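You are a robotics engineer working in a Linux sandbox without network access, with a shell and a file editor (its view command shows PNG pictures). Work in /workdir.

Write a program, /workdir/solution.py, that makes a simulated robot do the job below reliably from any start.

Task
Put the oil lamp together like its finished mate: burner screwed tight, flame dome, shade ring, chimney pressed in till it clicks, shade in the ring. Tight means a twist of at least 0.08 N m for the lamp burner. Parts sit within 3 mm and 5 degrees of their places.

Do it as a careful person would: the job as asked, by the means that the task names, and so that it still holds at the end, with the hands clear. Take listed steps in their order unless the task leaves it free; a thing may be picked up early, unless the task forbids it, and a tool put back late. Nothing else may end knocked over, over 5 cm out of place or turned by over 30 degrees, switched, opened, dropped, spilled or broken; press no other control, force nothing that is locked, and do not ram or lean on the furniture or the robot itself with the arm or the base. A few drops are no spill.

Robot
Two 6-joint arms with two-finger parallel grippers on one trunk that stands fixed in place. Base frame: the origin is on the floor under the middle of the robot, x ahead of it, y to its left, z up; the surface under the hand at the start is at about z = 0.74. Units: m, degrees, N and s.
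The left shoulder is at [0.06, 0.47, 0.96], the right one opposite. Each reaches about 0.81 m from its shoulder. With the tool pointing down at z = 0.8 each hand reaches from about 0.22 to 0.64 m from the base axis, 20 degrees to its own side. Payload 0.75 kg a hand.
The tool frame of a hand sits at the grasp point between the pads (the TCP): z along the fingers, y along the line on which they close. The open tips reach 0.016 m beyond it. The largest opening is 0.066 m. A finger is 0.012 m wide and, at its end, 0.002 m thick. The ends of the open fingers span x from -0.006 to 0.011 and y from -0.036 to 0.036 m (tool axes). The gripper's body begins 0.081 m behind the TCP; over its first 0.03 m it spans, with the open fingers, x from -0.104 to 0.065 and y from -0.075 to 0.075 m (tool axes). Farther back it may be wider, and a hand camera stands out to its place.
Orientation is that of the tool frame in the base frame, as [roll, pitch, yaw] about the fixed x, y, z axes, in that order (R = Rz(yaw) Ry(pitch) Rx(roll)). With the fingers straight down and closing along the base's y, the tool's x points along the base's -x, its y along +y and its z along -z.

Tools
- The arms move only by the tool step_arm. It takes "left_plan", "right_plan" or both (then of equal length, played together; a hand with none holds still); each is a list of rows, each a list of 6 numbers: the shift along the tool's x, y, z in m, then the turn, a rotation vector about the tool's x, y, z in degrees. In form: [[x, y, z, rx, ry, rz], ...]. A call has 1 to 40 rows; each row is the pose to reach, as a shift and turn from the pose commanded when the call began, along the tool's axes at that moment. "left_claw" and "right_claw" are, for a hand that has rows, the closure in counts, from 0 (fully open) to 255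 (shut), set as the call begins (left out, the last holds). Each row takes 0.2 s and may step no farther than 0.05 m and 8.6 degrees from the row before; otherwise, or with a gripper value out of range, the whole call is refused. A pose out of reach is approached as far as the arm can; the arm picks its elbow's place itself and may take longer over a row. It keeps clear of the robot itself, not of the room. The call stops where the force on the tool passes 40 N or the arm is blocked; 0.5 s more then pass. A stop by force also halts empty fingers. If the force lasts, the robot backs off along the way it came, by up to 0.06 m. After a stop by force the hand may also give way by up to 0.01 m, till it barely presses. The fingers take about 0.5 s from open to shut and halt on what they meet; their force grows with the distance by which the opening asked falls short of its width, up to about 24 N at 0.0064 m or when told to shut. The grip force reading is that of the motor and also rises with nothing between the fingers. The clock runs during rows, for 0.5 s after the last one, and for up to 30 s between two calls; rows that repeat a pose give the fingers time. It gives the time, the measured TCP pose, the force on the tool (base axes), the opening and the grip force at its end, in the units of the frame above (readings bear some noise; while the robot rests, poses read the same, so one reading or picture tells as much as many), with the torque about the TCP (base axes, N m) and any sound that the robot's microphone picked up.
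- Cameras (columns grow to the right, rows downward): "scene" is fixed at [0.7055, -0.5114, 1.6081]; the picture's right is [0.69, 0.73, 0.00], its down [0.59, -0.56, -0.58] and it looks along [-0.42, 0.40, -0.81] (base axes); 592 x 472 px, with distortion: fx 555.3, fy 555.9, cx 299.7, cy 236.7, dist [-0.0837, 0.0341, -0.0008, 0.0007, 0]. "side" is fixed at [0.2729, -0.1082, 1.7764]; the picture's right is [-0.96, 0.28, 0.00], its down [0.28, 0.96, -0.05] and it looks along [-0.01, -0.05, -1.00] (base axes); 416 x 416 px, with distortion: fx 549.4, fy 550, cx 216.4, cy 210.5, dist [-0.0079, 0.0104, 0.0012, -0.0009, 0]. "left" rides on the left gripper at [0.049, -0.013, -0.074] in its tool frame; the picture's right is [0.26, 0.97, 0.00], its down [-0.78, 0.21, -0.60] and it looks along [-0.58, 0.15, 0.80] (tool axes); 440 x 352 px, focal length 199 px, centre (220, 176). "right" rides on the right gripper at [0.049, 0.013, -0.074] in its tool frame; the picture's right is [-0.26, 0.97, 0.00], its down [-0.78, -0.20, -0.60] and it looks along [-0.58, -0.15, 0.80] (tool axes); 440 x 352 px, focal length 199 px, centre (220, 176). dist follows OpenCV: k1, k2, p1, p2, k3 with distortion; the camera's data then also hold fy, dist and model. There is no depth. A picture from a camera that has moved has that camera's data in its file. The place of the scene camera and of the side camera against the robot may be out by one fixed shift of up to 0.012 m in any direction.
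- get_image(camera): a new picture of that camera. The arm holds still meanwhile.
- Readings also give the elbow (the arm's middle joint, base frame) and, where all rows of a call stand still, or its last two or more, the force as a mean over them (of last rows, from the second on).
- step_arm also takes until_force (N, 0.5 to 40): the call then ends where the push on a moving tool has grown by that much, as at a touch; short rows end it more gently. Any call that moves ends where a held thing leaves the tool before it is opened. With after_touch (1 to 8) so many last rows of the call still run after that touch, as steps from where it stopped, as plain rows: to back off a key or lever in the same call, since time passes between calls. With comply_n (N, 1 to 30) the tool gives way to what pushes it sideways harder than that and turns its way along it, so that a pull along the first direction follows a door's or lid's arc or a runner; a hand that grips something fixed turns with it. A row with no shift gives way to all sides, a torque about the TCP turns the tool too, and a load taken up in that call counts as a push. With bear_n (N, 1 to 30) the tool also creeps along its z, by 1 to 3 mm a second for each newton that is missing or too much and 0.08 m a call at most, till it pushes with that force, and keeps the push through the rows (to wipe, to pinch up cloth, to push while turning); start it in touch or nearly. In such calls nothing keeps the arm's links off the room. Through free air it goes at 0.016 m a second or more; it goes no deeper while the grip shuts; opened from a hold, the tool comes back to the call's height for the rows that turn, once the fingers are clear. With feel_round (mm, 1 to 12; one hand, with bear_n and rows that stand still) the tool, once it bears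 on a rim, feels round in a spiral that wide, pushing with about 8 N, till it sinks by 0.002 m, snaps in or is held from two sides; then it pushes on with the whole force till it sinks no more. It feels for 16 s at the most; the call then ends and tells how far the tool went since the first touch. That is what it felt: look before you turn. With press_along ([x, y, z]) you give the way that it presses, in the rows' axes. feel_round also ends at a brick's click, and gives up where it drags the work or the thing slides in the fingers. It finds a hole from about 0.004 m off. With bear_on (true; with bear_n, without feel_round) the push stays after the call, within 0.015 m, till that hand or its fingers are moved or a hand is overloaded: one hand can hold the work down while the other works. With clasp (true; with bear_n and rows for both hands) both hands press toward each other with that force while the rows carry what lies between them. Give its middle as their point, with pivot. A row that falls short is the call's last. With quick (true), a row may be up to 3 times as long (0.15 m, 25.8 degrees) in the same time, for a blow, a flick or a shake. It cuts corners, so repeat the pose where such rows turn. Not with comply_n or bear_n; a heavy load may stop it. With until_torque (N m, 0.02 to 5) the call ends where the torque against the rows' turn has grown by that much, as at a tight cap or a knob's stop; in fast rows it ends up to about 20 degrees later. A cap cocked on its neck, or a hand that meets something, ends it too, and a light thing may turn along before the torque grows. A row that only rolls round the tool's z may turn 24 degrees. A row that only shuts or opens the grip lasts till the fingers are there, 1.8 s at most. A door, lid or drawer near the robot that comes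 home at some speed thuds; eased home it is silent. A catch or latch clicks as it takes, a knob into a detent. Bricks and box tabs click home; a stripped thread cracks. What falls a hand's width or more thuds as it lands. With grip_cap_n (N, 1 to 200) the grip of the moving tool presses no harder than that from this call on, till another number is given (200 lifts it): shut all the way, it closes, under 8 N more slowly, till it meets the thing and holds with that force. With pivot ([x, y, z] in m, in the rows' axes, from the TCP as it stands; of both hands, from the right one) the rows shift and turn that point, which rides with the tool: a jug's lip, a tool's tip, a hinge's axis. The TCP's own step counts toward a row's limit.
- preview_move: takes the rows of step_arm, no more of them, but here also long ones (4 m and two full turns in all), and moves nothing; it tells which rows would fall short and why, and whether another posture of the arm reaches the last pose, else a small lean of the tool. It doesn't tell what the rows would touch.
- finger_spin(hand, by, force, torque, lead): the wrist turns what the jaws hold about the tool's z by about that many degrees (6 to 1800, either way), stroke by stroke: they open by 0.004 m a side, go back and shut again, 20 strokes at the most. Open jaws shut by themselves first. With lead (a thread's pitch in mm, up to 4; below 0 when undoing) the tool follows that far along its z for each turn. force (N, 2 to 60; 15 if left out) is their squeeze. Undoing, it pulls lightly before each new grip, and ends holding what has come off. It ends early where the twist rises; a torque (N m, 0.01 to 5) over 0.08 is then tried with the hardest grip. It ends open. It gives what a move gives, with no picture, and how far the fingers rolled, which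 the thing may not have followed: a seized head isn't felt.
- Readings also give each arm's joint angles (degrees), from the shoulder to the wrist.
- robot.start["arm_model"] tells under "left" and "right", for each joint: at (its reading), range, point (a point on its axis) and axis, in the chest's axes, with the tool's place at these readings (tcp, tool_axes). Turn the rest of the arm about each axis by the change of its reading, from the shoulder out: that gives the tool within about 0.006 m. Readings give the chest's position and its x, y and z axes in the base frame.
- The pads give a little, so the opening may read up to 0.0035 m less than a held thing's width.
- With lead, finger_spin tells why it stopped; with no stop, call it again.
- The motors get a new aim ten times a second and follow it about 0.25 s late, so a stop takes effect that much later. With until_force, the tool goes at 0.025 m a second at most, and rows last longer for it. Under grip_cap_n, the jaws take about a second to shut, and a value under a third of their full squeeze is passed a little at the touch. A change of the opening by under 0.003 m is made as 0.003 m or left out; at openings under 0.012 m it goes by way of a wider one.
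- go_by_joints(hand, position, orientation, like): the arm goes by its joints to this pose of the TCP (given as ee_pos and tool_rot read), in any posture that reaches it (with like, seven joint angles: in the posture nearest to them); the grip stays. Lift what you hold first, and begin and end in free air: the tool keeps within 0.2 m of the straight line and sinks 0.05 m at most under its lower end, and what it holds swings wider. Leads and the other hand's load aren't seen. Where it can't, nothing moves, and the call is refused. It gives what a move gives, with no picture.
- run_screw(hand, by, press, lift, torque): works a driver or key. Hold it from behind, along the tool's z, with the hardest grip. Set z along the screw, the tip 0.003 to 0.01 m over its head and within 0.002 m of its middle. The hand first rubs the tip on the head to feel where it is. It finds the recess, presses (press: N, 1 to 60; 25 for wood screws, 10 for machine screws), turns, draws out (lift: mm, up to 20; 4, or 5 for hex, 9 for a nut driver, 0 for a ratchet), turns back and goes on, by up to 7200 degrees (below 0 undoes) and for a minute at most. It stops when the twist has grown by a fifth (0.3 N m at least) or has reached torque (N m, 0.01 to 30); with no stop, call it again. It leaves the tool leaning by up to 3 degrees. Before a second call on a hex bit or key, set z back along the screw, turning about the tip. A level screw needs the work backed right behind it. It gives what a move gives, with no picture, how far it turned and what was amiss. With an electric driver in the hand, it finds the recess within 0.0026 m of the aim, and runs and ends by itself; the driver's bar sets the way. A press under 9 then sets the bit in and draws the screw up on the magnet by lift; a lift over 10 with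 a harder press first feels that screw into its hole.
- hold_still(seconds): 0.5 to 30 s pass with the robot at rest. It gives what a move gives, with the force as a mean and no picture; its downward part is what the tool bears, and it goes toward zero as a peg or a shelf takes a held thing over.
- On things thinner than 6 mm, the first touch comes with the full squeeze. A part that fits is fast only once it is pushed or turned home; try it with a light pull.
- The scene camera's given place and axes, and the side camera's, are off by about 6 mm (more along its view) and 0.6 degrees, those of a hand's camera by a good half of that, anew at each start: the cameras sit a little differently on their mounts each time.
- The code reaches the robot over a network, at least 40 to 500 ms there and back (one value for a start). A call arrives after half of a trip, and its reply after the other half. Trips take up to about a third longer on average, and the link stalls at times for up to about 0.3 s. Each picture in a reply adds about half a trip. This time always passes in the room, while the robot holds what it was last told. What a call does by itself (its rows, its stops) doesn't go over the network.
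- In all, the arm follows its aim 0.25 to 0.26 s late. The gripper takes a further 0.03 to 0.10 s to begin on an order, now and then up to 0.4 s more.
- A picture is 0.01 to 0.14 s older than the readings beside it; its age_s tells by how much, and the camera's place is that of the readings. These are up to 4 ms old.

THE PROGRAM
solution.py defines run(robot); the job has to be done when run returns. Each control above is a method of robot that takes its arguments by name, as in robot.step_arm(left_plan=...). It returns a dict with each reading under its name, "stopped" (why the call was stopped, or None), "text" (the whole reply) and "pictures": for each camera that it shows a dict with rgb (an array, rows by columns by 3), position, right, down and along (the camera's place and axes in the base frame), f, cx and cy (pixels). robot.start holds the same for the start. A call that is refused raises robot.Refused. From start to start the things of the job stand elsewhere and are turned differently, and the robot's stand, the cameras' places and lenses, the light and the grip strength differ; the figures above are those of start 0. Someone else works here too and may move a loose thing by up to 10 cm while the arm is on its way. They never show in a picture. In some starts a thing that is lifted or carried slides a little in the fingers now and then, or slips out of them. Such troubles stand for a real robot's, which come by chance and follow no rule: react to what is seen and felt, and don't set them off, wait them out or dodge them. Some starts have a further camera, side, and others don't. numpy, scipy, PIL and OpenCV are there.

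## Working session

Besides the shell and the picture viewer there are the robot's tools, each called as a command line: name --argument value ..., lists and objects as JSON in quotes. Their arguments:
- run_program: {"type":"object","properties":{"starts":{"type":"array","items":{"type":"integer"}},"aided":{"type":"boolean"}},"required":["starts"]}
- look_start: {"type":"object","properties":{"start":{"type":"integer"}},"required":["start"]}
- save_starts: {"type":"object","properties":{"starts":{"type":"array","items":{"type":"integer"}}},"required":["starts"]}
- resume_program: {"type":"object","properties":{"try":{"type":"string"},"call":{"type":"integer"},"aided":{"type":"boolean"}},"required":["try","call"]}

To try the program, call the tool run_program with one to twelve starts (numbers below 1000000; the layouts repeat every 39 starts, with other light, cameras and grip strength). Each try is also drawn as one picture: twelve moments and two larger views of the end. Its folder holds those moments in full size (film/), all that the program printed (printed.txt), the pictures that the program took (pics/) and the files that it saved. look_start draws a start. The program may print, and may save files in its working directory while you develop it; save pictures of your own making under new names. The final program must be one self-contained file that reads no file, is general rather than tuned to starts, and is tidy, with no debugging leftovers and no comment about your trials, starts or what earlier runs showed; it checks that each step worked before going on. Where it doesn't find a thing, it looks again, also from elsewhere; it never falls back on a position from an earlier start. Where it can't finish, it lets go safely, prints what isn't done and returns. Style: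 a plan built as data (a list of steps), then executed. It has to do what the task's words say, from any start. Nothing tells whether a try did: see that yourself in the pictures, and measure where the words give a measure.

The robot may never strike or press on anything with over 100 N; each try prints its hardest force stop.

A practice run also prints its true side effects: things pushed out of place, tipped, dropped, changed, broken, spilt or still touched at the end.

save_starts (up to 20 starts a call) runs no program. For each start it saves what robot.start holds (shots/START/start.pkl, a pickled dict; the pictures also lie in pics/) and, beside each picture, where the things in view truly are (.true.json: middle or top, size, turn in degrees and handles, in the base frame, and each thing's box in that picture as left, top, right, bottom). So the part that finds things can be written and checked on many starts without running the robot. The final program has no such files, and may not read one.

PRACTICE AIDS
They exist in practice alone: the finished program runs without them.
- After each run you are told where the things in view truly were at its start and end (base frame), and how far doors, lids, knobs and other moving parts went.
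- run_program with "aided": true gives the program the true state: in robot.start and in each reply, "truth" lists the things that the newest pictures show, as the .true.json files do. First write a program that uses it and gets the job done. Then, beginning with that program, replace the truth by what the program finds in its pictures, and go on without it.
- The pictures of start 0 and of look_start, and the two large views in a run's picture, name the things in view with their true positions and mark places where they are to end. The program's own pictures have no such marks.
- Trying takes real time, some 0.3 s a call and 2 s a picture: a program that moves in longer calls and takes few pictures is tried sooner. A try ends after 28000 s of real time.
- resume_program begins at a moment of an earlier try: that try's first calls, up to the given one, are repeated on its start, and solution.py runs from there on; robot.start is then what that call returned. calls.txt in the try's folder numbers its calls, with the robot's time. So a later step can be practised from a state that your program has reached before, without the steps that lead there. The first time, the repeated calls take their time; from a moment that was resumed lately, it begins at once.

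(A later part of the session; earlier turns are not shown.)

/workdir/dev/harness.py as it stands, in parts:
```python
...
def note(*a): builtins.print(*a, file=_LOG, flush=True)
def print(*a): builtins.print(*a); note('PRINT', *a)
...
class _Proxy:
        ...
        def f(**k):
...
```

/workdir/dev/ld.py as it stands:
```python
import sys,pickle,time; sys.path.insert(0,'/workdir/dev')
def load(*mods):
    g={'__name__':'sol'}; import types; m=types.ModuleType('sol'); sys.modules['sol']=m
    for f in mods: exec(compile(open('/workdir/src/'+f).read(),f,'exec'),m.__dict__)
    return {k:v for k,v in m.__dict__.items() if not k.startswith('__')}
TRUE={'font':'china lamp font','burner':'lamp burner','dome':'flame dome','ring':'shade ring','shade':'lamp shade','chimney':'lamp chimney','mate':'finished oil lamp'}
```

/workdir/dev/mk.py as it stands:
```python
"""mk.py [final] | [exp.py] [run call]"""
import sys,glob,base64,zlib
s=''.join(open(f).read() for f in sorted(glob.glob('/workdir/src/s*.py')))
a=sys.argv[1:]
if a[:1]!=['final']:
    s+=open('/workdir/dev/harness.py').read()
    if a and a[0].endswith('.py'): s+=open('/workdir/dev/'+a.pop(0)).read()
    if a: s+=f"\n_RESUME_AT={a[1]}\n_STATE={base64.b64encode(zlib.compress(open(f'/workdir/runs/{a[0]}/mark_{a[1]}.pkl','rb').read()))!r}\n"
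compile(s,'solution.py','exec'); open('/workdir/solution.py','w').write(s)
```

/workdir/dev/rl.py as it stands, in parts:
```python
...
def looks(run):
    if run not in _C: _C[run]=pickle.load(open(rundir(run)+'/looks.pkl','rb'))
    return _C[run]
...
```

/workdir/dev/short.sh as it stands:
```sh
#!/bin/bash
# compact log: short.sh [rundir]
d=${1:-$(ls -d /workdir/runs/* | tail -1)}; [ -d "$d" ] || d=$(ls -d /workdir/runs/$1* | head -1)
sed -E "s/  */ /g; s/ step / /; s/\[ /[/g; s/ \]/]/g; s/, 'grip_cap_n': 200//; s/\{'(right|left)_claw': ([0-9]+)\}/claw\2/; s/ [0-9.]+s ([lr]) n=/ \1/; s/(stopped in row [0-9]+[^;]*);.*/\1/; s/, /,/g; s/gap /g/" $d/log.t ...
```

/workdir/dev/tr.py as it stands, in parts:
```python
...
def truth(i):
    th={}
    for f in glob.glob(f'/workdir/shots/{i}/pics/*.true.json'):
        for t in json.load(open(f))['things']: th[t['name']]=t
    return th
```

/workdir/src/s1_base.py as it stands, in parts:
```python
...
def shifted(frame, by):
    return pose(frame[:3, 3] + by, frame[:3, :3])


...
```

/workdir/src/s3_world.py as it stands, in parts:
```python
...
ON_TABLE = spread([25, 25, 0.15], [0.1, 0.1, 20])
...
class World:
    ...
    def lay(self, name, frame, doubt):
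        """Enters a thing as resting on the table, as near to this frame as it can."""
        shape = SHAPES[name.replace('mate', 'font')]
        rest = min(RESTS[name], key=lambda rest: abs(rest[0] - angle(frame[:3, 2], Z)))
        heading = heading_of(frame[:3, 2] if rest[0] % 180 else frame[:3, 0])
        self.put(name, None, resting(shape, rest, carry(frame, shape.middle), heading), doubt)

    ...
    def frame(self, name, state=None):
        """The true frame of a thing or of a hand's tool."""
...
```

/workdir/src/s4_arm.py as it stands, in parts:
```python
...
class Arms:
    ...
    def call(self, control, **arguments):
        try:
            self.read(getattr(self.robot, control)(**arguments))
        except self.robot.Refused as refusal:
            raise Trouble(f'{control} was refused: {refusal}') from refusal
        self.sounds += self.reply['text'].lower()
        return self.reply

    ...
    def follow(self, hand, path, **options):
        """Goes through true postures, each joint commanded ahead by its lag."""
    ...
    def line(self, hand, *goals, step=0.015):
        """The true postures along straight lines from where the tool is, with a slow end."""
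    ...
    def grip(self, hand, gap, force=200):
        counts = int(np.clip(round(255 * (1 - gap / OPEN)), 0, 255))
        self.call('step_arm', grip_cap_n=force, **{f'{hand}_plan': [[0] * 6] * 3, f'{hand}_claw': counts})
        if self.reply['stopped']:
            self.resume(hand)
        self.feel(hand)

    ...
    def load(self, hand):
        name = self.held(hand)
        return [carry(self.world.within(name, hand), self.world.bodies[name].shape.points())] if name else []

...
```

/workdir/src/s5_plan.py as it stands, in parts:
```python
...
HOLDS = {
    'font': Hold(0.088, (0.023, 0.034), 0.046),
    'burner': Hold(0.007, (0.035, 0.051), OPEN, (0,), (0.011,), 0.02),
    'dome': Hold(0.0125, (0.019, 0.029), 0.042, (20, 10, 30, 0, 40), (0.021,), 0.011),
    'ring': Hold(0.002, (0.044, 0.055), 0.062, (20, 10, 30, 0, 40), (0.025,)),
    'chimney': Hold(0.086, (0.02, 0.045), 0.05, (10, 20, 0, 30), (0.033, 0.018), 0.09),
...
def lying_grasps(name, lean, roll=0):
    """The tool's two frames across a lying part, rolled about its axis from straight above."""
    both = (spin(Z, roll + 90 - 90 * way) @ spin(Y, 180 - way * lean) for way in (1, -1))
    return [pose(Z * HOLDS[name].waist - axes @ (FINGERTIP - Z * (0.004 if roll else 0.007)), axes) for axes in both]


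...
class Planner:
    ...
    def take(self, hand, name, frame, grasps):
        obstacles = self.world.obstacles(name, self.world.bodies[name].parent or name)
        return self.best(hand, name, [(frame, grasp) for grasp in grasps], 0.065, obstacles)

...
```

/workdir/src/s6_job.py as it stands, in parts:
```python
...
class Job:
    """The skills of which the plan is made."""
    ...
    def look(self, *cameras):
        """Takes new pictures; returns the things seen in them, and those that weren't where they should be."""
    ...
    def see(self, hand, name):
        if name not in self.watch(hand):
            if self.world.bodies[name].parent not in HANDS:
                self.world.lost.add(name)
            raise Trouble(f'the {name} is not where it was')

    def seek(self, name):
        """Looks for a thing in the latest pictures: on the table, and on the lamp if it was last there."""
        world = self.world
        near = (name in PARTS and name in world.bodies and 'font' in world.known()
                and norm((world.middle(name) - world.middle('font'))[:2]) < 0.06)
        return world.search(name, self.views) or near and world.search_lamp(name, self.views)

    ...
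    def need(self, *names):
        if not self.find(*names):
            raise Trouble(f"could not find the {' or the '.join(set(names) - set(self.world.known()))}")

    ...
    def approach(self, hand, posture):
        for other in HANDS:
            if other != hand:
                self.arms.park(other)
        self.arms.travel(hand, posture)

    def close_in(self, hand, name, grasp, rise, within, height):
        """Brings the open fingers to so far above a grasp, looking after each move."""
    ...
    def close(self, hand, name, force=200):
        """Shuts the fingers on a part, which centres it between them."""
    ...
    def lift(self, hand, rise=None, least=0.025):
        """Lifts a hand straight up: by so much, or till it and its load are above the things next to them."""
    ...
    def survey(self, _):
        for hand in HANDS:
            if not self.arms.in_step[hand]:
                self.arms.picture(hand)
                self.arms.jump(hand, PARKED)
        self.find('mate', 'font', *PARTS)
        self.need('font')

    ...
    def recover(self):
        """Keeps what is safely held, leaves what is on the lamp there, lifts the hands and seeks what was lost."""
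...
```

```bash
cd /workdir/dev; cat t_plan.py; cat ex2.py | head -40; python3 - <<'E'
import pickle,glob
l,c=pickle.load(open('/workdir/runs/023_start2/looks.pkl','rb'))
for n,name,k,r in c:
    if n in (173,174,190,191,192): print(n,r['text'],'\n')
E
```

```text
"""plans every layout from the truth"""
from ld import *
globals().update(load('s1_base.py','s2_vision.py','s3_world.py','s4_arm.py','s5_plan.py'))
import tr
np.set_printoptions(linewidth=200,suppress=True,precision=2)
class R: pass
def setup(i):
    r=R(); r.start=tr.load(i); a=Arms(r); w=a.world; T=tr.truth(i)
    for h in HANDS: w.joints[h]=PARKED.copy()
    for n,t in TRUE.items():
        if t not in T: continue
        t=T[t]; c=np.array(t['centre'])
        if n=='chimney': w.put(n,None,resting(SHAPES[n],RESTS[n][0],c,HEAD[i]),ON_TABLE)
        else: w.put(n,None,pose([c[0],c[1],TABLE]),ON_TABLE)
    if 'mate' in w.bodies:
        for part,kind in MATE_PARTS.items(): w.put(part,'mate',pose(Z*SEAT[kind]),spread(.5,.3))
    return a,w,Planner(w)
import os
if os.path.exists('/workdir/out/head.pkl'): HEAD=pickle.load(open('/workdir/out/head.pkl','rb'))
else:
    import t_start; HEAD={}
    for i in range(39):
        st=tr.load(i); st,w,V=t_start.start(i,[c for c in('scene','side') if c in st['pictures']])
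        HEAD[i]=heading_of(w.frame('chimney')[:3,2]) if w.search('chimney',V) else 0.0
    pickle.dump(HEAD,open('/workdir/out/head.pkl','wb'))
def lean(way): return round(lean_of(carried(NAME,way.frame,way.grasp)))
for i in eval(sys.argv[1]):
    NAME='font'; t0=time.time(); a,w,p=setup(i); o=[]
    def move(n,way,shun=None):
        if way.cost==np.inf: o.append(f'{n[:2]}:STUCK'); return False
        put=p.onto_table(way.hand,n,carried(n,way.frame,way.grasp),p.places(way.hand,n,shun)); w.lay(n,put.frame,ON_TABLE)
        o.append(f'{n[:2]}>{way.hand[0]}{lean(way)}({way.cost:.1f}){w.middle(n)[:2]}'+('L' if w.tilt(n)>20 else '')); return True
    if not p.workable(w.frame('font')) or p.crowded(): move('font',p.relay('font'))
    for n in('burner','dome','ring','chimney','shade'):
        NAME=n
        if n not in w.bodies: o.append(n+'?'); continue
        for k in range(4):
            way,straight=p.route(n)
            if way.cost==np.inf:
                b=p.blocker(n)
                if b is None or not move(b,p.relay(b,w.middle(b)),w.middle(b)): o.append(n+':STUCK'); break
            elif straight: o.append(f'{n[:2]}:{way.hand[0]}{lean(way)}({way.cost:.1f})'); break
            else: move(n,way)
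        w.put(n,'font',pose(Z*SEAT[n]),spread(1,1))
    print(i,' '.join(o),f'{time.time()-t0:.0f}s',flush=True)
CAM={'right':np.array([0.049,0.013,-0.074]),'left':np.array([0.049,-0.013,-0.074])}
def box(x,y,z,n=5): return np.array(np.meshgrid(np.linspace(*x,n),np.linspace(*y,n),np.linspace(*z,n))).reshape(3,-1).T
HP=np.vstack([box((-0.104,0.065),(-0.075,0.075),(-0.12,-0.081),9),box((-0.04,0.04),(-0.04,0.04),(-0.26,-0.12))]+[box((-0.008-0.015*t,0.011+0.012*t),(s*0.033,s*(0.036+0.04*t)),(0.016-0.097*t,)*2,3) for t in np.linspace(0,1,10) for s in(-1,1)])
def clear(T,p,R):
    P=HP@R.T+p; d=P[:,2].min()-0.74
    d=min(d,np.maximum(P[:,0]-0.18,P[:,2]-0.85).min())
    for t in T:
        c=np.array(t['centre']); r=max(t['size'][:2])/2 if t['tilt']<45 else t['size'][2]/2
        d=min(d,np.maximum(np.hypot(*(P[:,:2]-c[:2]).T)-r,P[:,2]-t['foot_top_z'][1]).min())
    return d
def view(b,T,c,dist,look,up=0.14,minc=0.012):
    """camera dist from c, looking down by look degrees"""
    best=None
    for h in SH:
        a0=np.degrees(np.arctan2(*(c[:2]-SH[h][:2])[::-1]))
        for da in range(-50,51,10):
          for extra in (0,10,20,-10):
            el=look+33+extra; R=tool(a0+da,el)
            v=np.array([np.cos(np.radians(a0+da-(9 if h=='right' else -9)))*np.cos(np.radians(look)),np.sin(np.radians(a0+da-(9 if h=='right' else -9)))*np.cos(np.radians(look)),-np.sin(np.radians(look))])
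            p=c-v*dist-R@CAM[h]; qs=[ik(h,p+[0,0,u],R) for u in np.linspace(0,up,5)]
            if any(q is None or abs(q[4])<12 or q[2]<25 or q[2]>150 or q[1]>68 for q in qs) or np.ptp([q[3] for q in qs])>60: continue
            cl=min(clear(T,p+[0,0,u],R) for u in np.linspace(0,up,5))
            if cl<minc: continue
            sc=min(cl,0.03)*1000-abs(extra)*0.5-abs(da)*0.05
            if best is None or sc>best[0]: best=(sc,h,p,R)
    if best is None: print('no view',c,dist,look); return
    _,h,p,R=best
    try: b.gbj(h,p+[0,0,up],R)
    except Exception as e: print('refused',e); return
    b.go(h,p,R,step=0.03); b.pic(h); b.go(h,p+[0,0,up],R)
    b.gbj(h,SH[h]+[0.25,-0.05*np.sign(SH[h][1]),0.1],tool(0,80))
173 time: 341.0
left_ee_pos: [0.2241, 0.4733, 1.0246]
left_tool_rot: [179.7, 6.1, -178.2]
left_wrist_force: [2.4, 0.1, 0.9]
left_mean force: [2.65, -0.45, 0.71]
left_ft_torque: [-0.04, -0.03, 0.0]
left_finger_gap: 0.0624
left_finger_force: 0.0
left_joint angles: [-0.7, -42.1, 0.0, 131.9, -0.4, 84.1, 1.0]
left_elbow: [-0.0968, 0.468, 1.2219]
right_ee_pos: [0.4856, -0.0186, 0.7635]
right_tool_rot: [179.5, 20.9, -125.7]
right_wrist_force: [-6.8, -7.6, 3.5]
right_mean force: [-4.68, -4.65, 3.01]
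right_ft_torque: [0.15, -0.22, 0.02]
right_finger_gap: 0.0262
right_finger_force: 4.5
right_joint angles: [45.5, 55.3, 0.0, 60.8, 5.3, 43.5, -12.1]
right_elbow: [0.2568, -0.2701, 1.082]
right joints allow a turn about the tool's z of: [180.0, -160.0]
chest position: [-0.0001, -0.0001, 0.9601]
chest axes: [[1.0, 0.0, 0.0], [0.0, 1.0, 0.0], [0.0, 0.0, 1.0]] 

174 time: 343.5
left_ee_pos: [0.224, 0.4734, 1.0246]
left_tool_rot: [179.7, 6.1, -178.2]
left_wrist_force: [0.7, -0.9, 0.8]
left_ft_torque: [-0.08, 0.02, 0.02]
left_finger_gap: 0.0624
left_finger_force: 0.1
left_joint angles: [-0.7, -42.1, 0.0, 132.0, -0.4, 84.1, 1.0]
left_elbow: [-0.0968, 0.468, 1.2219]
right_ee_pos: [0.4852, -0.0189, 0.8497]
right_tool_rot: [179.5, 20.7, -125.3]
right_wrist_force: [-0.3, 0.4, -0.4]
right_ft_torque: [-0.04, 0.07, 0.02]
right_finger_gap: 0.005
right_finger_force: 0.0
right_joint angles: [45.5, 47.6, 0.0, 58.1, 4.6, 54.0, -11.4]
right_elbow: [0.2439, -0.2829, 1.1181]
right joints allow a turn about the tool's z of: [180.0, -160.0]
chest position: [-0.0001, -0.0001, 0.9601]
chest axes: [[1.0, 0.0, 0.0], [0.0, 1.0, 0.0], [0.0, 0.0, 1.0]]
stopped in row 7 (right hand): the held thing left the tool; the commanded pose is now the measured one 

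190 time: 368.8
left_ee_pos: [0.2241, 0.4738, 1.0247]
left_tool_rot: [179.7, 6.2, -178.2]
left_wrist_force: [0.1, -0.7, 0.1]
left_mean force: [0.48, -0.08, 0.17]
left_ft_torque: [-0.03, -0.04, 0.02]
left_finger_gap: 0.0624
left_finger_force: 0.0
left_joint angles: [-0.8, -42.2, 0.0, 132.0, -0.5, 84.1, 1.0]
left_elbow: [-0.0968, 0.468, 1.2219]
right_ee_pos: [0.4728, -0.016, 0.767]
right_tool_rot: [179.7, 21.7, -119.2]
right_wrist_force: [-1.1, -0.2, 1.7]
right_mean force: [-2.45, -2.38, 1.89]
right_ft_torque: [-0.09, -0.06, 0.0]
right_finger_gap: 0.0269
right_finger_force: 3.1
right_joint angles: [45.8, 53.4, 0.0, 64.1, 8.7, 41.9, -20.5]
right_elbow: [0.2519, -0.2719, 1.091]
right joints allow a turn about the tool's z of: [190.0, -150.0]
chest position: [-0.0001, -0.0001, 0.9601]
chest axes: [[1.0, 0.0, 0.0], [0.0, 1.0, 0.0], [0.0, 0.0, 1.0]] 

191 time: 372.0
left_ee_pos: [0.224, 0.4738, 1.0247]
left_tool_rot: [179.7, 6.2, -178.2]
left_wrist_force: [1.1, -0.4, -0.5]
left_ft_torque: [-0.04, 0.05, -0.02]
left_finger_gap: 0.0624
left_finger_force: 0.1
left_joint angles: [-0.8, -42.2, 0.0, 132.0, -0.5, 84.1, 1.0]
left_elbow: [-0.0968, 0.468, 1.2219]
right_ee_pos: [0.4707, -0.0168, 0.8644]
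right_tool_rot: [179.4, 21.4, -119.0]
right_wrist_force: [0.6, 0.2, -6.4]
right_ft_torque: [0.2, -0.14, -0.06]
right_finger_gap: 0.0266
right_finger_force: 2.9
right_joint angles: [45.9, 44.5, 0.0, 61.2, 7.4, 54.0, -18.6]
right_elbow: [0.236, -0.2891, 1.1319]
right joints allow a turn about the tool's z of: [190.0, -150.0]
chest position: [-0.0001, -0.0001, 0.9601]
chest axes: [[1.0, 0.0, 0.0], [0.0, 1.0, 0.0], [0.0, 0.0, 1.0]] 

192 time: 373.4
left_ee_pos: [0.224, 0.4738, 1.0247]
left_tool_rot: [179.7, 6.2, -178.2]
left_wrist_force: [0.8, -0.5, 0.4]
left_mean force: [0.44, -0.23, 0.07]
left_ft_torque: [-0.02, 0.02, 0.04]
left_finger_gap: 0.0624
left_finger_force: 0.2
left_joint angles: [-0.8, -42.2, 0.0, 132.0, -0.5, 84.1, 1.0]
left_elbow: [-0.0968, 0.468, 1.2219]
right_ee_pos: [0.4707, -0.0167, 0.8663]
right_tool_rot: [179.4, 21.3, -118.9]
right_wrist_force: [0.0, 0.5, -6.9]
right_mean force: [-0.29, -0.04, -6.88]
right_ft_torque: [0.18, -0.14, -0.06]
right_finger_gap: 0.0259
right_finger_force: 30.2
right_joint angles: [45.9, 44.5, 0.0, 60.9, 7.4, 54.4, -18.6]
right_elbow: [0.236, -0.2891, 1.1319]
right joints allow a turn about the tool's z of: [190.0, -150.0]
chest position: [-0.0001, -0.0001, 0.9601]
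chest axes: [[1.0, 0.0, 0.0], [0.0, 1.0, 0.0], [0.0, 0.0, 1.0]] 
```

```bash
cd /workdir/dev; cat e5.py | head -40; cat ld.py tr.py; python3 - <<'E'
import tr,numpy as np
for i in range(39):
    T=tr.truth(i); c=T.get('lamp chimney'); f=T.get('china lamp font')
    print(i, c and (c['centre'],c['tilt'],c['size']), f and f['centre'])
E
```

```text
def experiment(robot):
    job=Job(robot); a=job.arms; w=job.world; h='right'
    a.jump('left',PARKED); a.jump(h,PARKED)
    q0=np.array([35.,20,90,0,66,-80])
    a.travel(h,q0); q0=a.command[h]; f0=forward(h,q0); R=spin(Z,-35)
    pats={'A':[24],'B':[12,23.6,23.8,24],'C':np.linspace(0,24,9)[1:],'D':np.linspace(0,24,25)[1:],'E':[*np.linspace(0,24,9)[1:],24,24,24],'F':[8,14,18,21,22.5,23.5,24]}
    res={k:[] for k in pats}
    for rep in range(8):
      for k,p in pats.items():
        a.send(h,[posture_near(h,shifted(f0,-Z*d/1000),q0) for d in p])
        res[k].append(np.r_[R@(forward(h,w.joints[h])[:3,3]-forward(h,a.command[h])[:3,3])*1e3,w.joints[h]-a.command[h]])
        a.send(h,[posture_near(h,shifted(f0,-Z*d/1000),q0) for d in (12,0)])
    for k,r in res.items():
        r=np.array(r); note('D',k,'mean',r.mean(0),'sd',r.std(0)); note('D',r[:,0])
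import sys,pickle,time; sys.path.insert(0,'/workdir/dev')
def load(*mods):
    g={'__name__':'sol'}; import types; m=types.ModuleType('sol'); sys.modules['sol']=m
    for f in mods: exec(compile(open('/workdir/src/'+f).read(),f,'exec'),m.__dict__)
    return {k:v for k,v in m.__dict__.items() if not k.startswith('__')}
TRUE={'font':'china lamp font','burner':'lamp burner','dome':'flame dome','ring':'shade ring','shade':'lamp shade','chimney':'lamp chimney','mate':'finished oil lamp'}
import json,glob,pickle,numpy as np
def load(i): return pickle.load(open(f'/workdir/shots/{i}/start.pkl','rb'))
def truth(i):
    th={}
    for f in glob.glob(f'/workdir/shots/{i}/pics/*.true.json'):
        for t in json.load(open(f))['things']: th[t['name']]=t
    return th
0 ([0.278, -0.407, 0.76], 97, [0.043, 0.043, 0.108]) [0.447, -0.204, 0.788]
1 ([0.609, -0.216, 0.76], 97, [0.043, 0.043, 0.108]) [0.461, -0.105, 0.788]
2 ([0.506, 0.012, 0.76], 97, [0.043, 0.043, 0.108]) [0.298, -0.117, 0.788]
3 ([0.476, -0.127, 0.76], 97, [0.043, 0.043, 0.108]) [0.401, -0.389, 0.788]
4 ([0.355, -0.391, 0.76], 97, [0.043, 0.043, 0.108]) [0.552, -0.203, 0.788]
5 ([0.578, -0.255, 0.76], 97, [0.043, 0.043, 0.108]) [0.468, -0.117, 0.788]
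6 ([0.431, -0.129, 0.76], 97, [0.043, 0.043, 0.108]) [0.469, -0.289, 0.788]
7 ([0.243, 0.015, 0.76], 97, [0.043, 0.043, 0.108]) [0.557, -0.243, 0.788]
8 ([0.416, -0.089, 0.76], 97, [0.043, 0.043, 0.108]) [0.276, -0.07, 0.788]
9 ([0.518, -0.189, 0.76], 97, [0.043, 0.043, 0.108]) [0.35, -0.1, 0.788]
10 ([0.434, -0.263, 0.76], 97, [0.043, 0.043, 0.108]) [0.385, -0.041, 0.788]
11 ([0.563, -0.142, 0.76], 97, [0.043, 0.043, 0.108]) [0.503, -0.01, 0.788]
12 ([0.453, -0.139, 0.76], 97, [0.043, 0.043, 0.108]) [0.444, -0.029, 0.788]
13 ([0.622, -0.323, 0.76], 97, [0.043, 0.043, 0.108]) [0.441, -0.18, 0.788]
14 ([0.534, -0.154, 0.76], 97, [0.043, 0.043, 0.108]) [0.376, -0.204, 0.788]
15 ([0.26, -0.122, 0.76], 97, [0.043, 0.043, 0.108]) [0.398, -0.087, 0.788]
16 ([0.439, 0.014, 0.76], 97, [0.043, 0.043, 0.108]) [0.48, -0.197, 0.788]
17 ([0.361, -0.35, 0.76], 97, [0.043, 0.043, 0.108]) [0.498, -0.167, 0.788]
18 ([0.485, -0.425, 0.76], 97, [0.043, 0.043, 0.108]) [0.412, -0.12, 0.788]
19 ([0.584, -0.146, 0.76], 97, [0.043, 0.043, 0.108]) [0.416, 0.055, 0.788]
20 ([0.451, -0.211, 0.76], 97, [0.043, 0.043, 0.108]) [0.417, -0.06, 0.788]
21 ([0.323, 0.086, 0.76], 97, [0.043, 0.043, 0.108]) [0.462, -0.148, 0.788]
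22 ([0.393, -0.227, 0.76], 97, [0.043, 0.043, 0.108]) [0.427, -0.061, 0.788]
23 ([0.519, -0.284, 0.76], 97, [0.043, 0.043, 0.108]) [0.372, 0.054, 0.788]
24 ([0.535, -0.109, 0.76], 97, [0.043, 0.043, 0.108]) [0.364, -0.155, 0.788]
25 ([0.273, -0.09, 0.76], 97, [0.043, 0.043, 0.108]) [0.458, -0.07, 0.788]
26 ([0.301, -0.396, 0.76], 97, [0.043, 0.043, 0.108]) [0.301, -0.06, 0.788]
27 ([0.4, -0.023, 0.76], 97, [0.043, 0.043, 0.108]) [0.407, -0.128, 0.788]
28 ([0.258, -0.227, 0.76], 97, [0.043, 0.043, 0.108]) [0.462, -0.176, 0.788]
29 ([0.465, -0.447, 0.76], 97, [0.043, 0.043, 0.108]) [0.561, -0.28, 0.788]
30 ([0.3, -0.081, 0.76], 97, [0.043, 0.043, 0.108]) [0.446, -0.174, 0.788]
31 ([0.385, -0.006, 0.76], 97, [0.043, 0.043, 0.108]) [0.533, -0.071, 0.788]
32 ([0.652, -0.254, 0.76], 97, [0.043, 0.043, 0.108]) [0.594, 0.043, 0.788]
33 ([0.649, -0.024, 0.76], 97, [0.043, 0.043, 0.108]) [0.536, -0.161, 0.788]
34 ([0.31, -0.314, 0.76], 97, [0.043, 0.043, 0.108]) [0.421, -0.146, 0.788]
35 ([0.5, -0.239, 0.76], 97, [0.043, 0.043, 0.108]) [0.319, 0.051, 0.788]
36 ([0.515, -0.07, 0.76], 97, [0.043, 0.043, 0.108]) [0.331, -0.183, 0.788]
37 ([0.608, -0.364, 0.76], 97, [0.043, 0.043, 0.108]) [0.467, -0.155, 0.788]
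38 ([0.304, -0.21, 0.76], 97, [0.043, 0.043, 0.108]) [0.446, -0.187, 0.788]
```

```bash
cd /workdir/dev; cat > e6.py <<'E'
def experiment(robot):
    job=Job(robot); a=job.arms; w=job.world; p=job.planner; h='right'; n='chimney'
    job.survey(None)
    def tr(label):
        t=robot.truth[n]; note('  T',label,np.array(t['centre'])*1e3,t['tilt'],'gap',round(w.gap[h]*1e3,1),'ff',a.reply[h+'_finger_force'])
    for waist,force,slant in ((0.04,200,0),(0.05,200,0),(0.06,200,0),(0.095,200,0),(0.095,8,0),(0.095,5,0),(0.08,8,0),(0.04,200,30),(0.045,200,-30)):
      try:
        HOLDS[n]=replace(HOLDS[n],waist=waist,opening=0.06,gaps=(0.015,0.05))
        note('EXP',waist,force,slant)
        job.need(n); frame=w.frame(n)
        way=p.take(h,n,frame,lying_grasps(n,97-slant))
        if way.cost==np.inf: note('  T no way'); continue
        a.grip(h,0.06); job.approach(h,way.posture); job.see(h,n)
        job.close_in(h,n,way.grasp,0.04,0.0015,0.003); job.close_in(h,n,way.grasp,0,0.001,0.0012)
        job.close(h,n,force); tr('closed'); t0=w.frame(h); job.look(h)
        for k in range(5):
            a.follow(h,a.line(h,shifted(t0,Z*0.024*(k+1)))); tr('lift')
        job.look(h)
        a.call('hold_still',seconds=4); tr('hold')
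        for k in range(2):
            a.call('step_arm',right_plan=[[0,0,-0.04,0,0,0],[0,0,-0.04,0,0,0],[0,0,0,0,0,0],[0,0,0,0,0,0]]*3); tr('shake')
        job.look(h)
        a.follow(h,a.line(h,shifted(t0,Z*0.002))); tr('down')
        w.lay(n,frame,ON_TABLE); a.grip(h,0.06); job.lift(h,0.06); w.lost.add(n); job.look(h); job.seek(n)
      except Trouble as e: note('  T trouble',e); job.recover()
E
cd ..; python3 dev/mk.py e6.py
```

```text
(no output)
```

run_program --starts '[34]' --aided true

```text
start 34: the program ran to its end; ended at 383 s after 226 calls; force stops 0; side effects: none; picture: runs/024_start34/film.png
truly, at the start (base frame, m): china lamp font middle [0.421, -0.146, 0.788], turned 61.0 degrees; flame dome middle [0.318, -0.119, 0.753], turned 109.0 degrees; shade ring middle [0.511, 0.058, 0.744], turned -33.0 degrees; lamp shade middle [0.528, -0.355, 0.774], turned 48.0 degrees; lamp burner middle [0.583, -0.224, 0.76], turned -120.0 degrees; lamp chimney middle [0.31, -0.314, 0.76], turned -132.0 degrees; cracked idler wheel middle [0.398, 0.295, 0.745], turned -90.0 degrees; new idler wheel middle [0.308, 0.3, 0.745], turned -90.0 degrees; green scrap tray middle [0.513, 0.275, 0.751], turned -90.0 degrees; finished oil lamp middle [0.698, -0.07, 0.851], turned -120.0 degrees; tent card middle [0.678, 0.05, 0.765], turned -90.0 degrees
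truly, at the end (base frame, m): china lamp font middle [0.421, -0.146, 0.788], turned 61.0 degrees; flame dome middle [0.318, -0.119, 0.753], turned 109.0 degrees; shade ring middle [0.511, 0.058, 0.744], turned -33.0 degrees; lamp shade middle [0.528, -0.355, 0.774], turned 48.0 degrees; lamp burner middle [0.583, -0.224, 0.76], turned -120.0 degrees; lamp chimney middle [0.331, -0.293, 0.76], turned 33.0 degrees; portable record player middle [0.428, 0.49, 0.796], turned -90.0 degrees; new idler wheel middle [0.308, 0.3, 0.745], turned -90.0 degrees; cracked idler wheel middle [0.398, 0.295, 0.745], turned -90.0 degrees; finished oil lamp middle [0.698, -0.07, 0.851], turned -120.0 degrees; green scrap tray middle [0.513, 0.275, 0.751], turned -90.0 degrees
```

```bash
cd /workdir/dev; ./short.sh 024 | grep -E "EXP| T |PRINT|stopped|Trace|Error"
```

```text
EXP 0.04 200 0
 T closed [310. -315. 760.] 97 g41.8 ff 33.2
 T lift [311. -314. 784.] 97 g41.8 ff 33.0
 T lift [311. -314. 808.] 97 g41.8 ff 32.5
 T lift [312. -316. 833.] 97 g41.8 ff 33.0
 T lift [311. -316. 857.] 97 g41.8 ff 32.9
 T lift [310. -316. 881.] 97 g41.8 ff 32.6
 T hold [311. -316. 882.] 97 g41.8 ff 32.9
 T shake [315. -312. 890.] 97 g41.8 ff 33.4
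 T shake [315. -313. 890.] 97 g41.8 ff 33.4
 T down [307. -313. 761.] 98 g41.8 ff 32.7
EXP 0.05 200 0
 T closed [316. -306. 760.] 97 g40.3 ff 32.2
 T lift [317. -305. 784.] 97 g40.3 ff 32.8
 T lift [316. -307. 808.] 97 g40.3 ff 32.8
 T lift [316. -308. 833.] 97 g40.3 ff 33.5
 T lift [315. -307. 856.] 97 g40.3 ff 33.3
 T lift [315. -307. 880.] 97 g40.3 ff 33.0
 T hold [316. -306. 882.] 97 g40.3 ff 32.4
 T shake [319. -305. 890.] 97 g40.3 ff 33.6
 T shake [319. -305. 891.] 97 g40.3 ff 32.9
 T down [315. -306. 762.] 97 g40.3 ff 32.7
EXP 0.06 200 0
 T closed [319. -304. 759.] 97 g35.6 ff 33.1
 T lift [320. -304. 784.] 97 g35.6 ff 33.1
 T lift [319. -304. 808.] 97 g35.6 ff 33.1
 T lift [319. -304. 832.] 97 g35.6 ff 32.8
 T lift [319. -305. 857.] 97 g35.6 ff 32.7
 T lift [318. -305. 880.] 97 g35.6 ff 33.3
 T hold [318. -303. 882.] 97 g35.6 ff 32.5
 T shake [322. -301. 889.] 97 g35.6 ff 33.4
 T shake [321. -302. 889.] 97 g35.6 ff 32.1
 T down [318. -305. 761.] 97 g35.6 ff 32.6
EXP 0.095 200 0
 T closed [327. -298. 759.] 97 g25.6 ff 32.5
 T lift [327. -298. 782.] 97 g25.6 ff 33.3
 T lift [327. -298. 807.] 97 g25.6 ff 32.7
 T lift [327. -299. 830.] 97 g25.6 ff 32.4
 T lift [326. -299. 854.] 97 g25.6 ff 32.8
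 T lift [326. -299. 878.] 97 g25.6 ff 33.6
 T hold [327. -298. 879.] 97 g25.6 ff 33.1
 T shake [330. -297. 889.] 96 g25.6 ff 33.1
 T shake [331. -297. 888.] 97 g25.6 ff 32.7
 T down [326. -300. 760.] 97 g25.6 ff 33.1
EXP 0.095 8 0
 T closed [325. -300. 759.] 97 g25.9 ff 8.7
 T lift [325. -300. 782.] 97 g25.9 ff 9.5
 T lift [325. -300. 806.] 97 g25.9 ff 9.1
 T lift [325. -301. 830.] 97 g25.9 ff 9.3
 T lift [324. -301. 854.] 97 g25.9 ff 9.1
 T lift [324. -302. 878.] 97 g25.9 ff 8.2
 T hold [325. -301. 879.] 97 g25.9 ff 9.0
 T shake [329. -300. 889.] 96 g25.9 ff 9.3
 T shake [328. -300. 888.] 96 g25.9 ff 9.0
 T down [324. -301. 759.] 97 g25.9 ff 9.0
EXP 0.095 5 0
 T closed [325. -300. 759.] 97 g25.9 ff 7.0
 T lift [326. -300. 783.] 97 g25.9 ff 6.1
 T lift [324. -300. 807.] 97 g25.9 ff 7.1
 T lift [324. -300. 831.] 97 g25.9 ff 6.6
 T lift [323. -302. 855.] 97 g25.9 ff 6.4
 T lift [323. -302. 878.] 97 g25.9 ff 6.7
 T hold [324. -301. 879.] 97 g25.9 ff 6.8
 T shake [326. -298. 887.] 96 g25.9 ff 6.7
 T shake [328. -298. 889.] 96 g25.9 ff 6.4
 T down [322. -302. 759.] 97 g25.9 ff 6.2
EXP 0.08 8 0
 T closed [322. -301. 759.] 97 g28.1 ff 9.1
 T lift [323. -301. 783.] 97 g28.1 ff 9.2
 T lift [322. -301. 807.] 97 g28.1 ff 9.1
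 T lift [321. -302. 831.] 97 g28.1 ff 8.8
 T lift [321. -302. 855.] 97 g28.1 ff 8.9
 T lift [320. -303. 879.] 97 g28.1 ff 8.8
 T hold [321. -302. 880.] 97 g28.1 ff 8.7
 T shake [325. -301. 889.] 96 g28.1 ff 8.5
 T shake [325. -301. 888.] 96 g28.1 ff 8.8
 T down [320. -302. 760.] 96 g28.1 ff 9.2
EXP 0.04 200 30
 T closed [319. -303. 759.] 97 g40.7 ff 32.9
 T lift [319. -303. 782.] 97 g40.7 ff 33.1
 T lift [320. -303. 808.] 97 g40.7 ff 33.3
 T lift [320. -304. 831.] 97 g40.7 ff 33.0
 T lift [319. -304. 854.] 97 g40.7 ff 33.2
 T lift [319. -304. 879.] 97 g40.7 ff 32.9
 T hold [319. -303. 881.] 97 g40.7 ff 32.9
 T shake [323. -303. 888.] 96 g40.7 ff 32.9
 T shake [323. -302. 888.] 96 g40.7 ff 33.0
 T down [322. -302. 762.] 97 g40.7 ff 33.2
EXP 0.045 200 -30
 T closed [328. -298. 759.] 97 g41.0 ff 32.8
 T lift [328. -299. 783.] 97 g41.0 ff 33.4
 T lift [327. -298. 807.] 97 g41.0 ff 33.1
 T lift [328. -298. 831.] 97 g41.0 ff 33.4
 T lift [327. -299. 856.] 97 g41.0 ff 32.8
 T lift [327. -299. 880.] 97 g41.0 ff 32.5
 T hold [328. -299. 881.] 97 g41.0 ff 32.8
 T shake [329. -294. 888.] 97 g41.0 ff 32.9
 T shake [330. -295. 890.] 98 g41.0 ff 32.6
 T down [328. -295. 763.] 97 g40.7 ff 32.7
```

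```bash
cd /workdir; sed -n '/choosing hands, grasps/,/--- the job/p' runs/022_start2/solution.py > /tmp/old5.py; diff /tmp/old5.py src/s5_plan.py
```

```text
0a1,2
> 
> 
19c21
<     'chimney': Hold(0.086, (0.02, 0.045), 0.05, (10, 20, 0, 30), (0.033, 0.016), 0.078),
---
>     'chimney': Hold(0.086, (0.02, 0.045), 0.05, (10, 20, 0, 30), (0.033, 0.018), 0.09),
24c26
< SLANTS = (30, 20, 38, 10, 0, -15, -30)
---
> SLANTS = (0, 10, -10, 20, -20, 30, -30, 40, -40, 50, -50)
27c29
< TOO_DEAR = 2.0
---
> TOO_DEAR, DEAD_END = 2.0, 20
57a60,74
> def lean_of(grasp):
>     """How far the tool leans against a part's axis: above zero with the camera on the lower side."""
>     return np.degrees(np.arctan2(-grasp[2, 0], -grasp[2, 2]))
> 
> 
> def carried(name, frame, grasp):
>     """The grasp once a part is lifted: a lying chimney, held lightly by its top, swings down between the pads."""
>     if name != 'chimney':
>         return grasp
>     across = (frame @ grasp)[:3, 1]
>     upright = (Z - across * across[2]) @ frame[:3, :3]
>     swing = spin(unit(np.cross(upright, Z)), angle(upright, Z))
>     return pose(Z * HOLDS[name].waist, swing) @ shifted(grasp, -Z * HOLDS[name].waist)
> 
> 
80c97
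<                 room = min(room_at(hand, q, obstacles, HOLDS[name].opening, dip=0.03)
---
>                 room = min(room_at(hand, q, obstacles, HOLDS[name].opening, grazing=True)
99,100c116,118
<             ways = [self.take(hand, name, frame, [grasp]).plus(0.15 * rank + abs(roll) / 20)
<                     for rank, slant in enumerate(SLANTS) for roll in (0, 15, -15, 28, -28, 40, -40)
---
>             ways = [self.take(hand, name, frame, [grasp])
>                     .plus(abs(lean_of(carried(name, frame, grasp)) - 15) / 60 + abs(roll) / 20)
>                     for slant in SLANTS for roll in (0, 15, -15, 28, -28, 40, -40)
104a123,124
>         if not -12 < lean_of(grasp) < max(HOLDS[name].leans) + 12:
>             return Way()
124,125c144,148
<         """The best way to take a standing part such that the same hand can put it on the lamp."""
<         best = Way()
---
>         """The best way to take a part such that the same hand can put it on the lamp."""
>         best, font = Way(), self.world.frame('font')
>         if name == 'chimney' and angle(frame[:3, 2], Z) >= 20:
>             return cheapest(way.plus(self.onto_lamp(hand, name, carried(name, frame, way.grasp), font).cost)
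>                             for hand in HANDS for way in self.takes(hand, name)[:8])
146,155c169,173
<             for rest in RESTS[name]:
<                 frames = [resting(shape, rest, spot, turn) for turn in TURNS]
<                 if rest[0]:
<                     grasps = lying_grasps(name, rest[0] - SLANTS[0])
<                     places.append((cost + 4, [f for f in frames if self.take(hand, name, f, grasps).cost < 0.7]))
<                 elif name == 'font':
<                     places += [(cost, frames)] if len(places) < 4 and self.workable(frames[0]) else []
<                 else:
<                     onward = self.direct(name, frames[0], servers).cost
<                     places += [(cost + onward, frames)] if onward < TOO_DEAR - 0.4 else []
---
>             frames = turned(pose(spot))
>             if name == 'font':
>                 places += [(cost, frames)] if len(places) < 4 and self.workable(frames[0]) else []
>             else:
>                 places.append((cost + min(self.direct(name, frames[0], servers).cost, DEAD_END), frames))
174,175c192,194
<                     best = cheapest([best, way.plus(self.onto_table(hand, name, way.grasp, places).cost)])
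<         return best
---
>                     onward = self.onto_table(hand, name, carried(name, way.frame, way.grasp), places)
>                     best = cheapest([best, way.plus(onward.cost)])
>         return best if best.cost < DEAD_END else Way()
195,197d213
< 
< 
< # ---------------------------------------------------------------- the job
```

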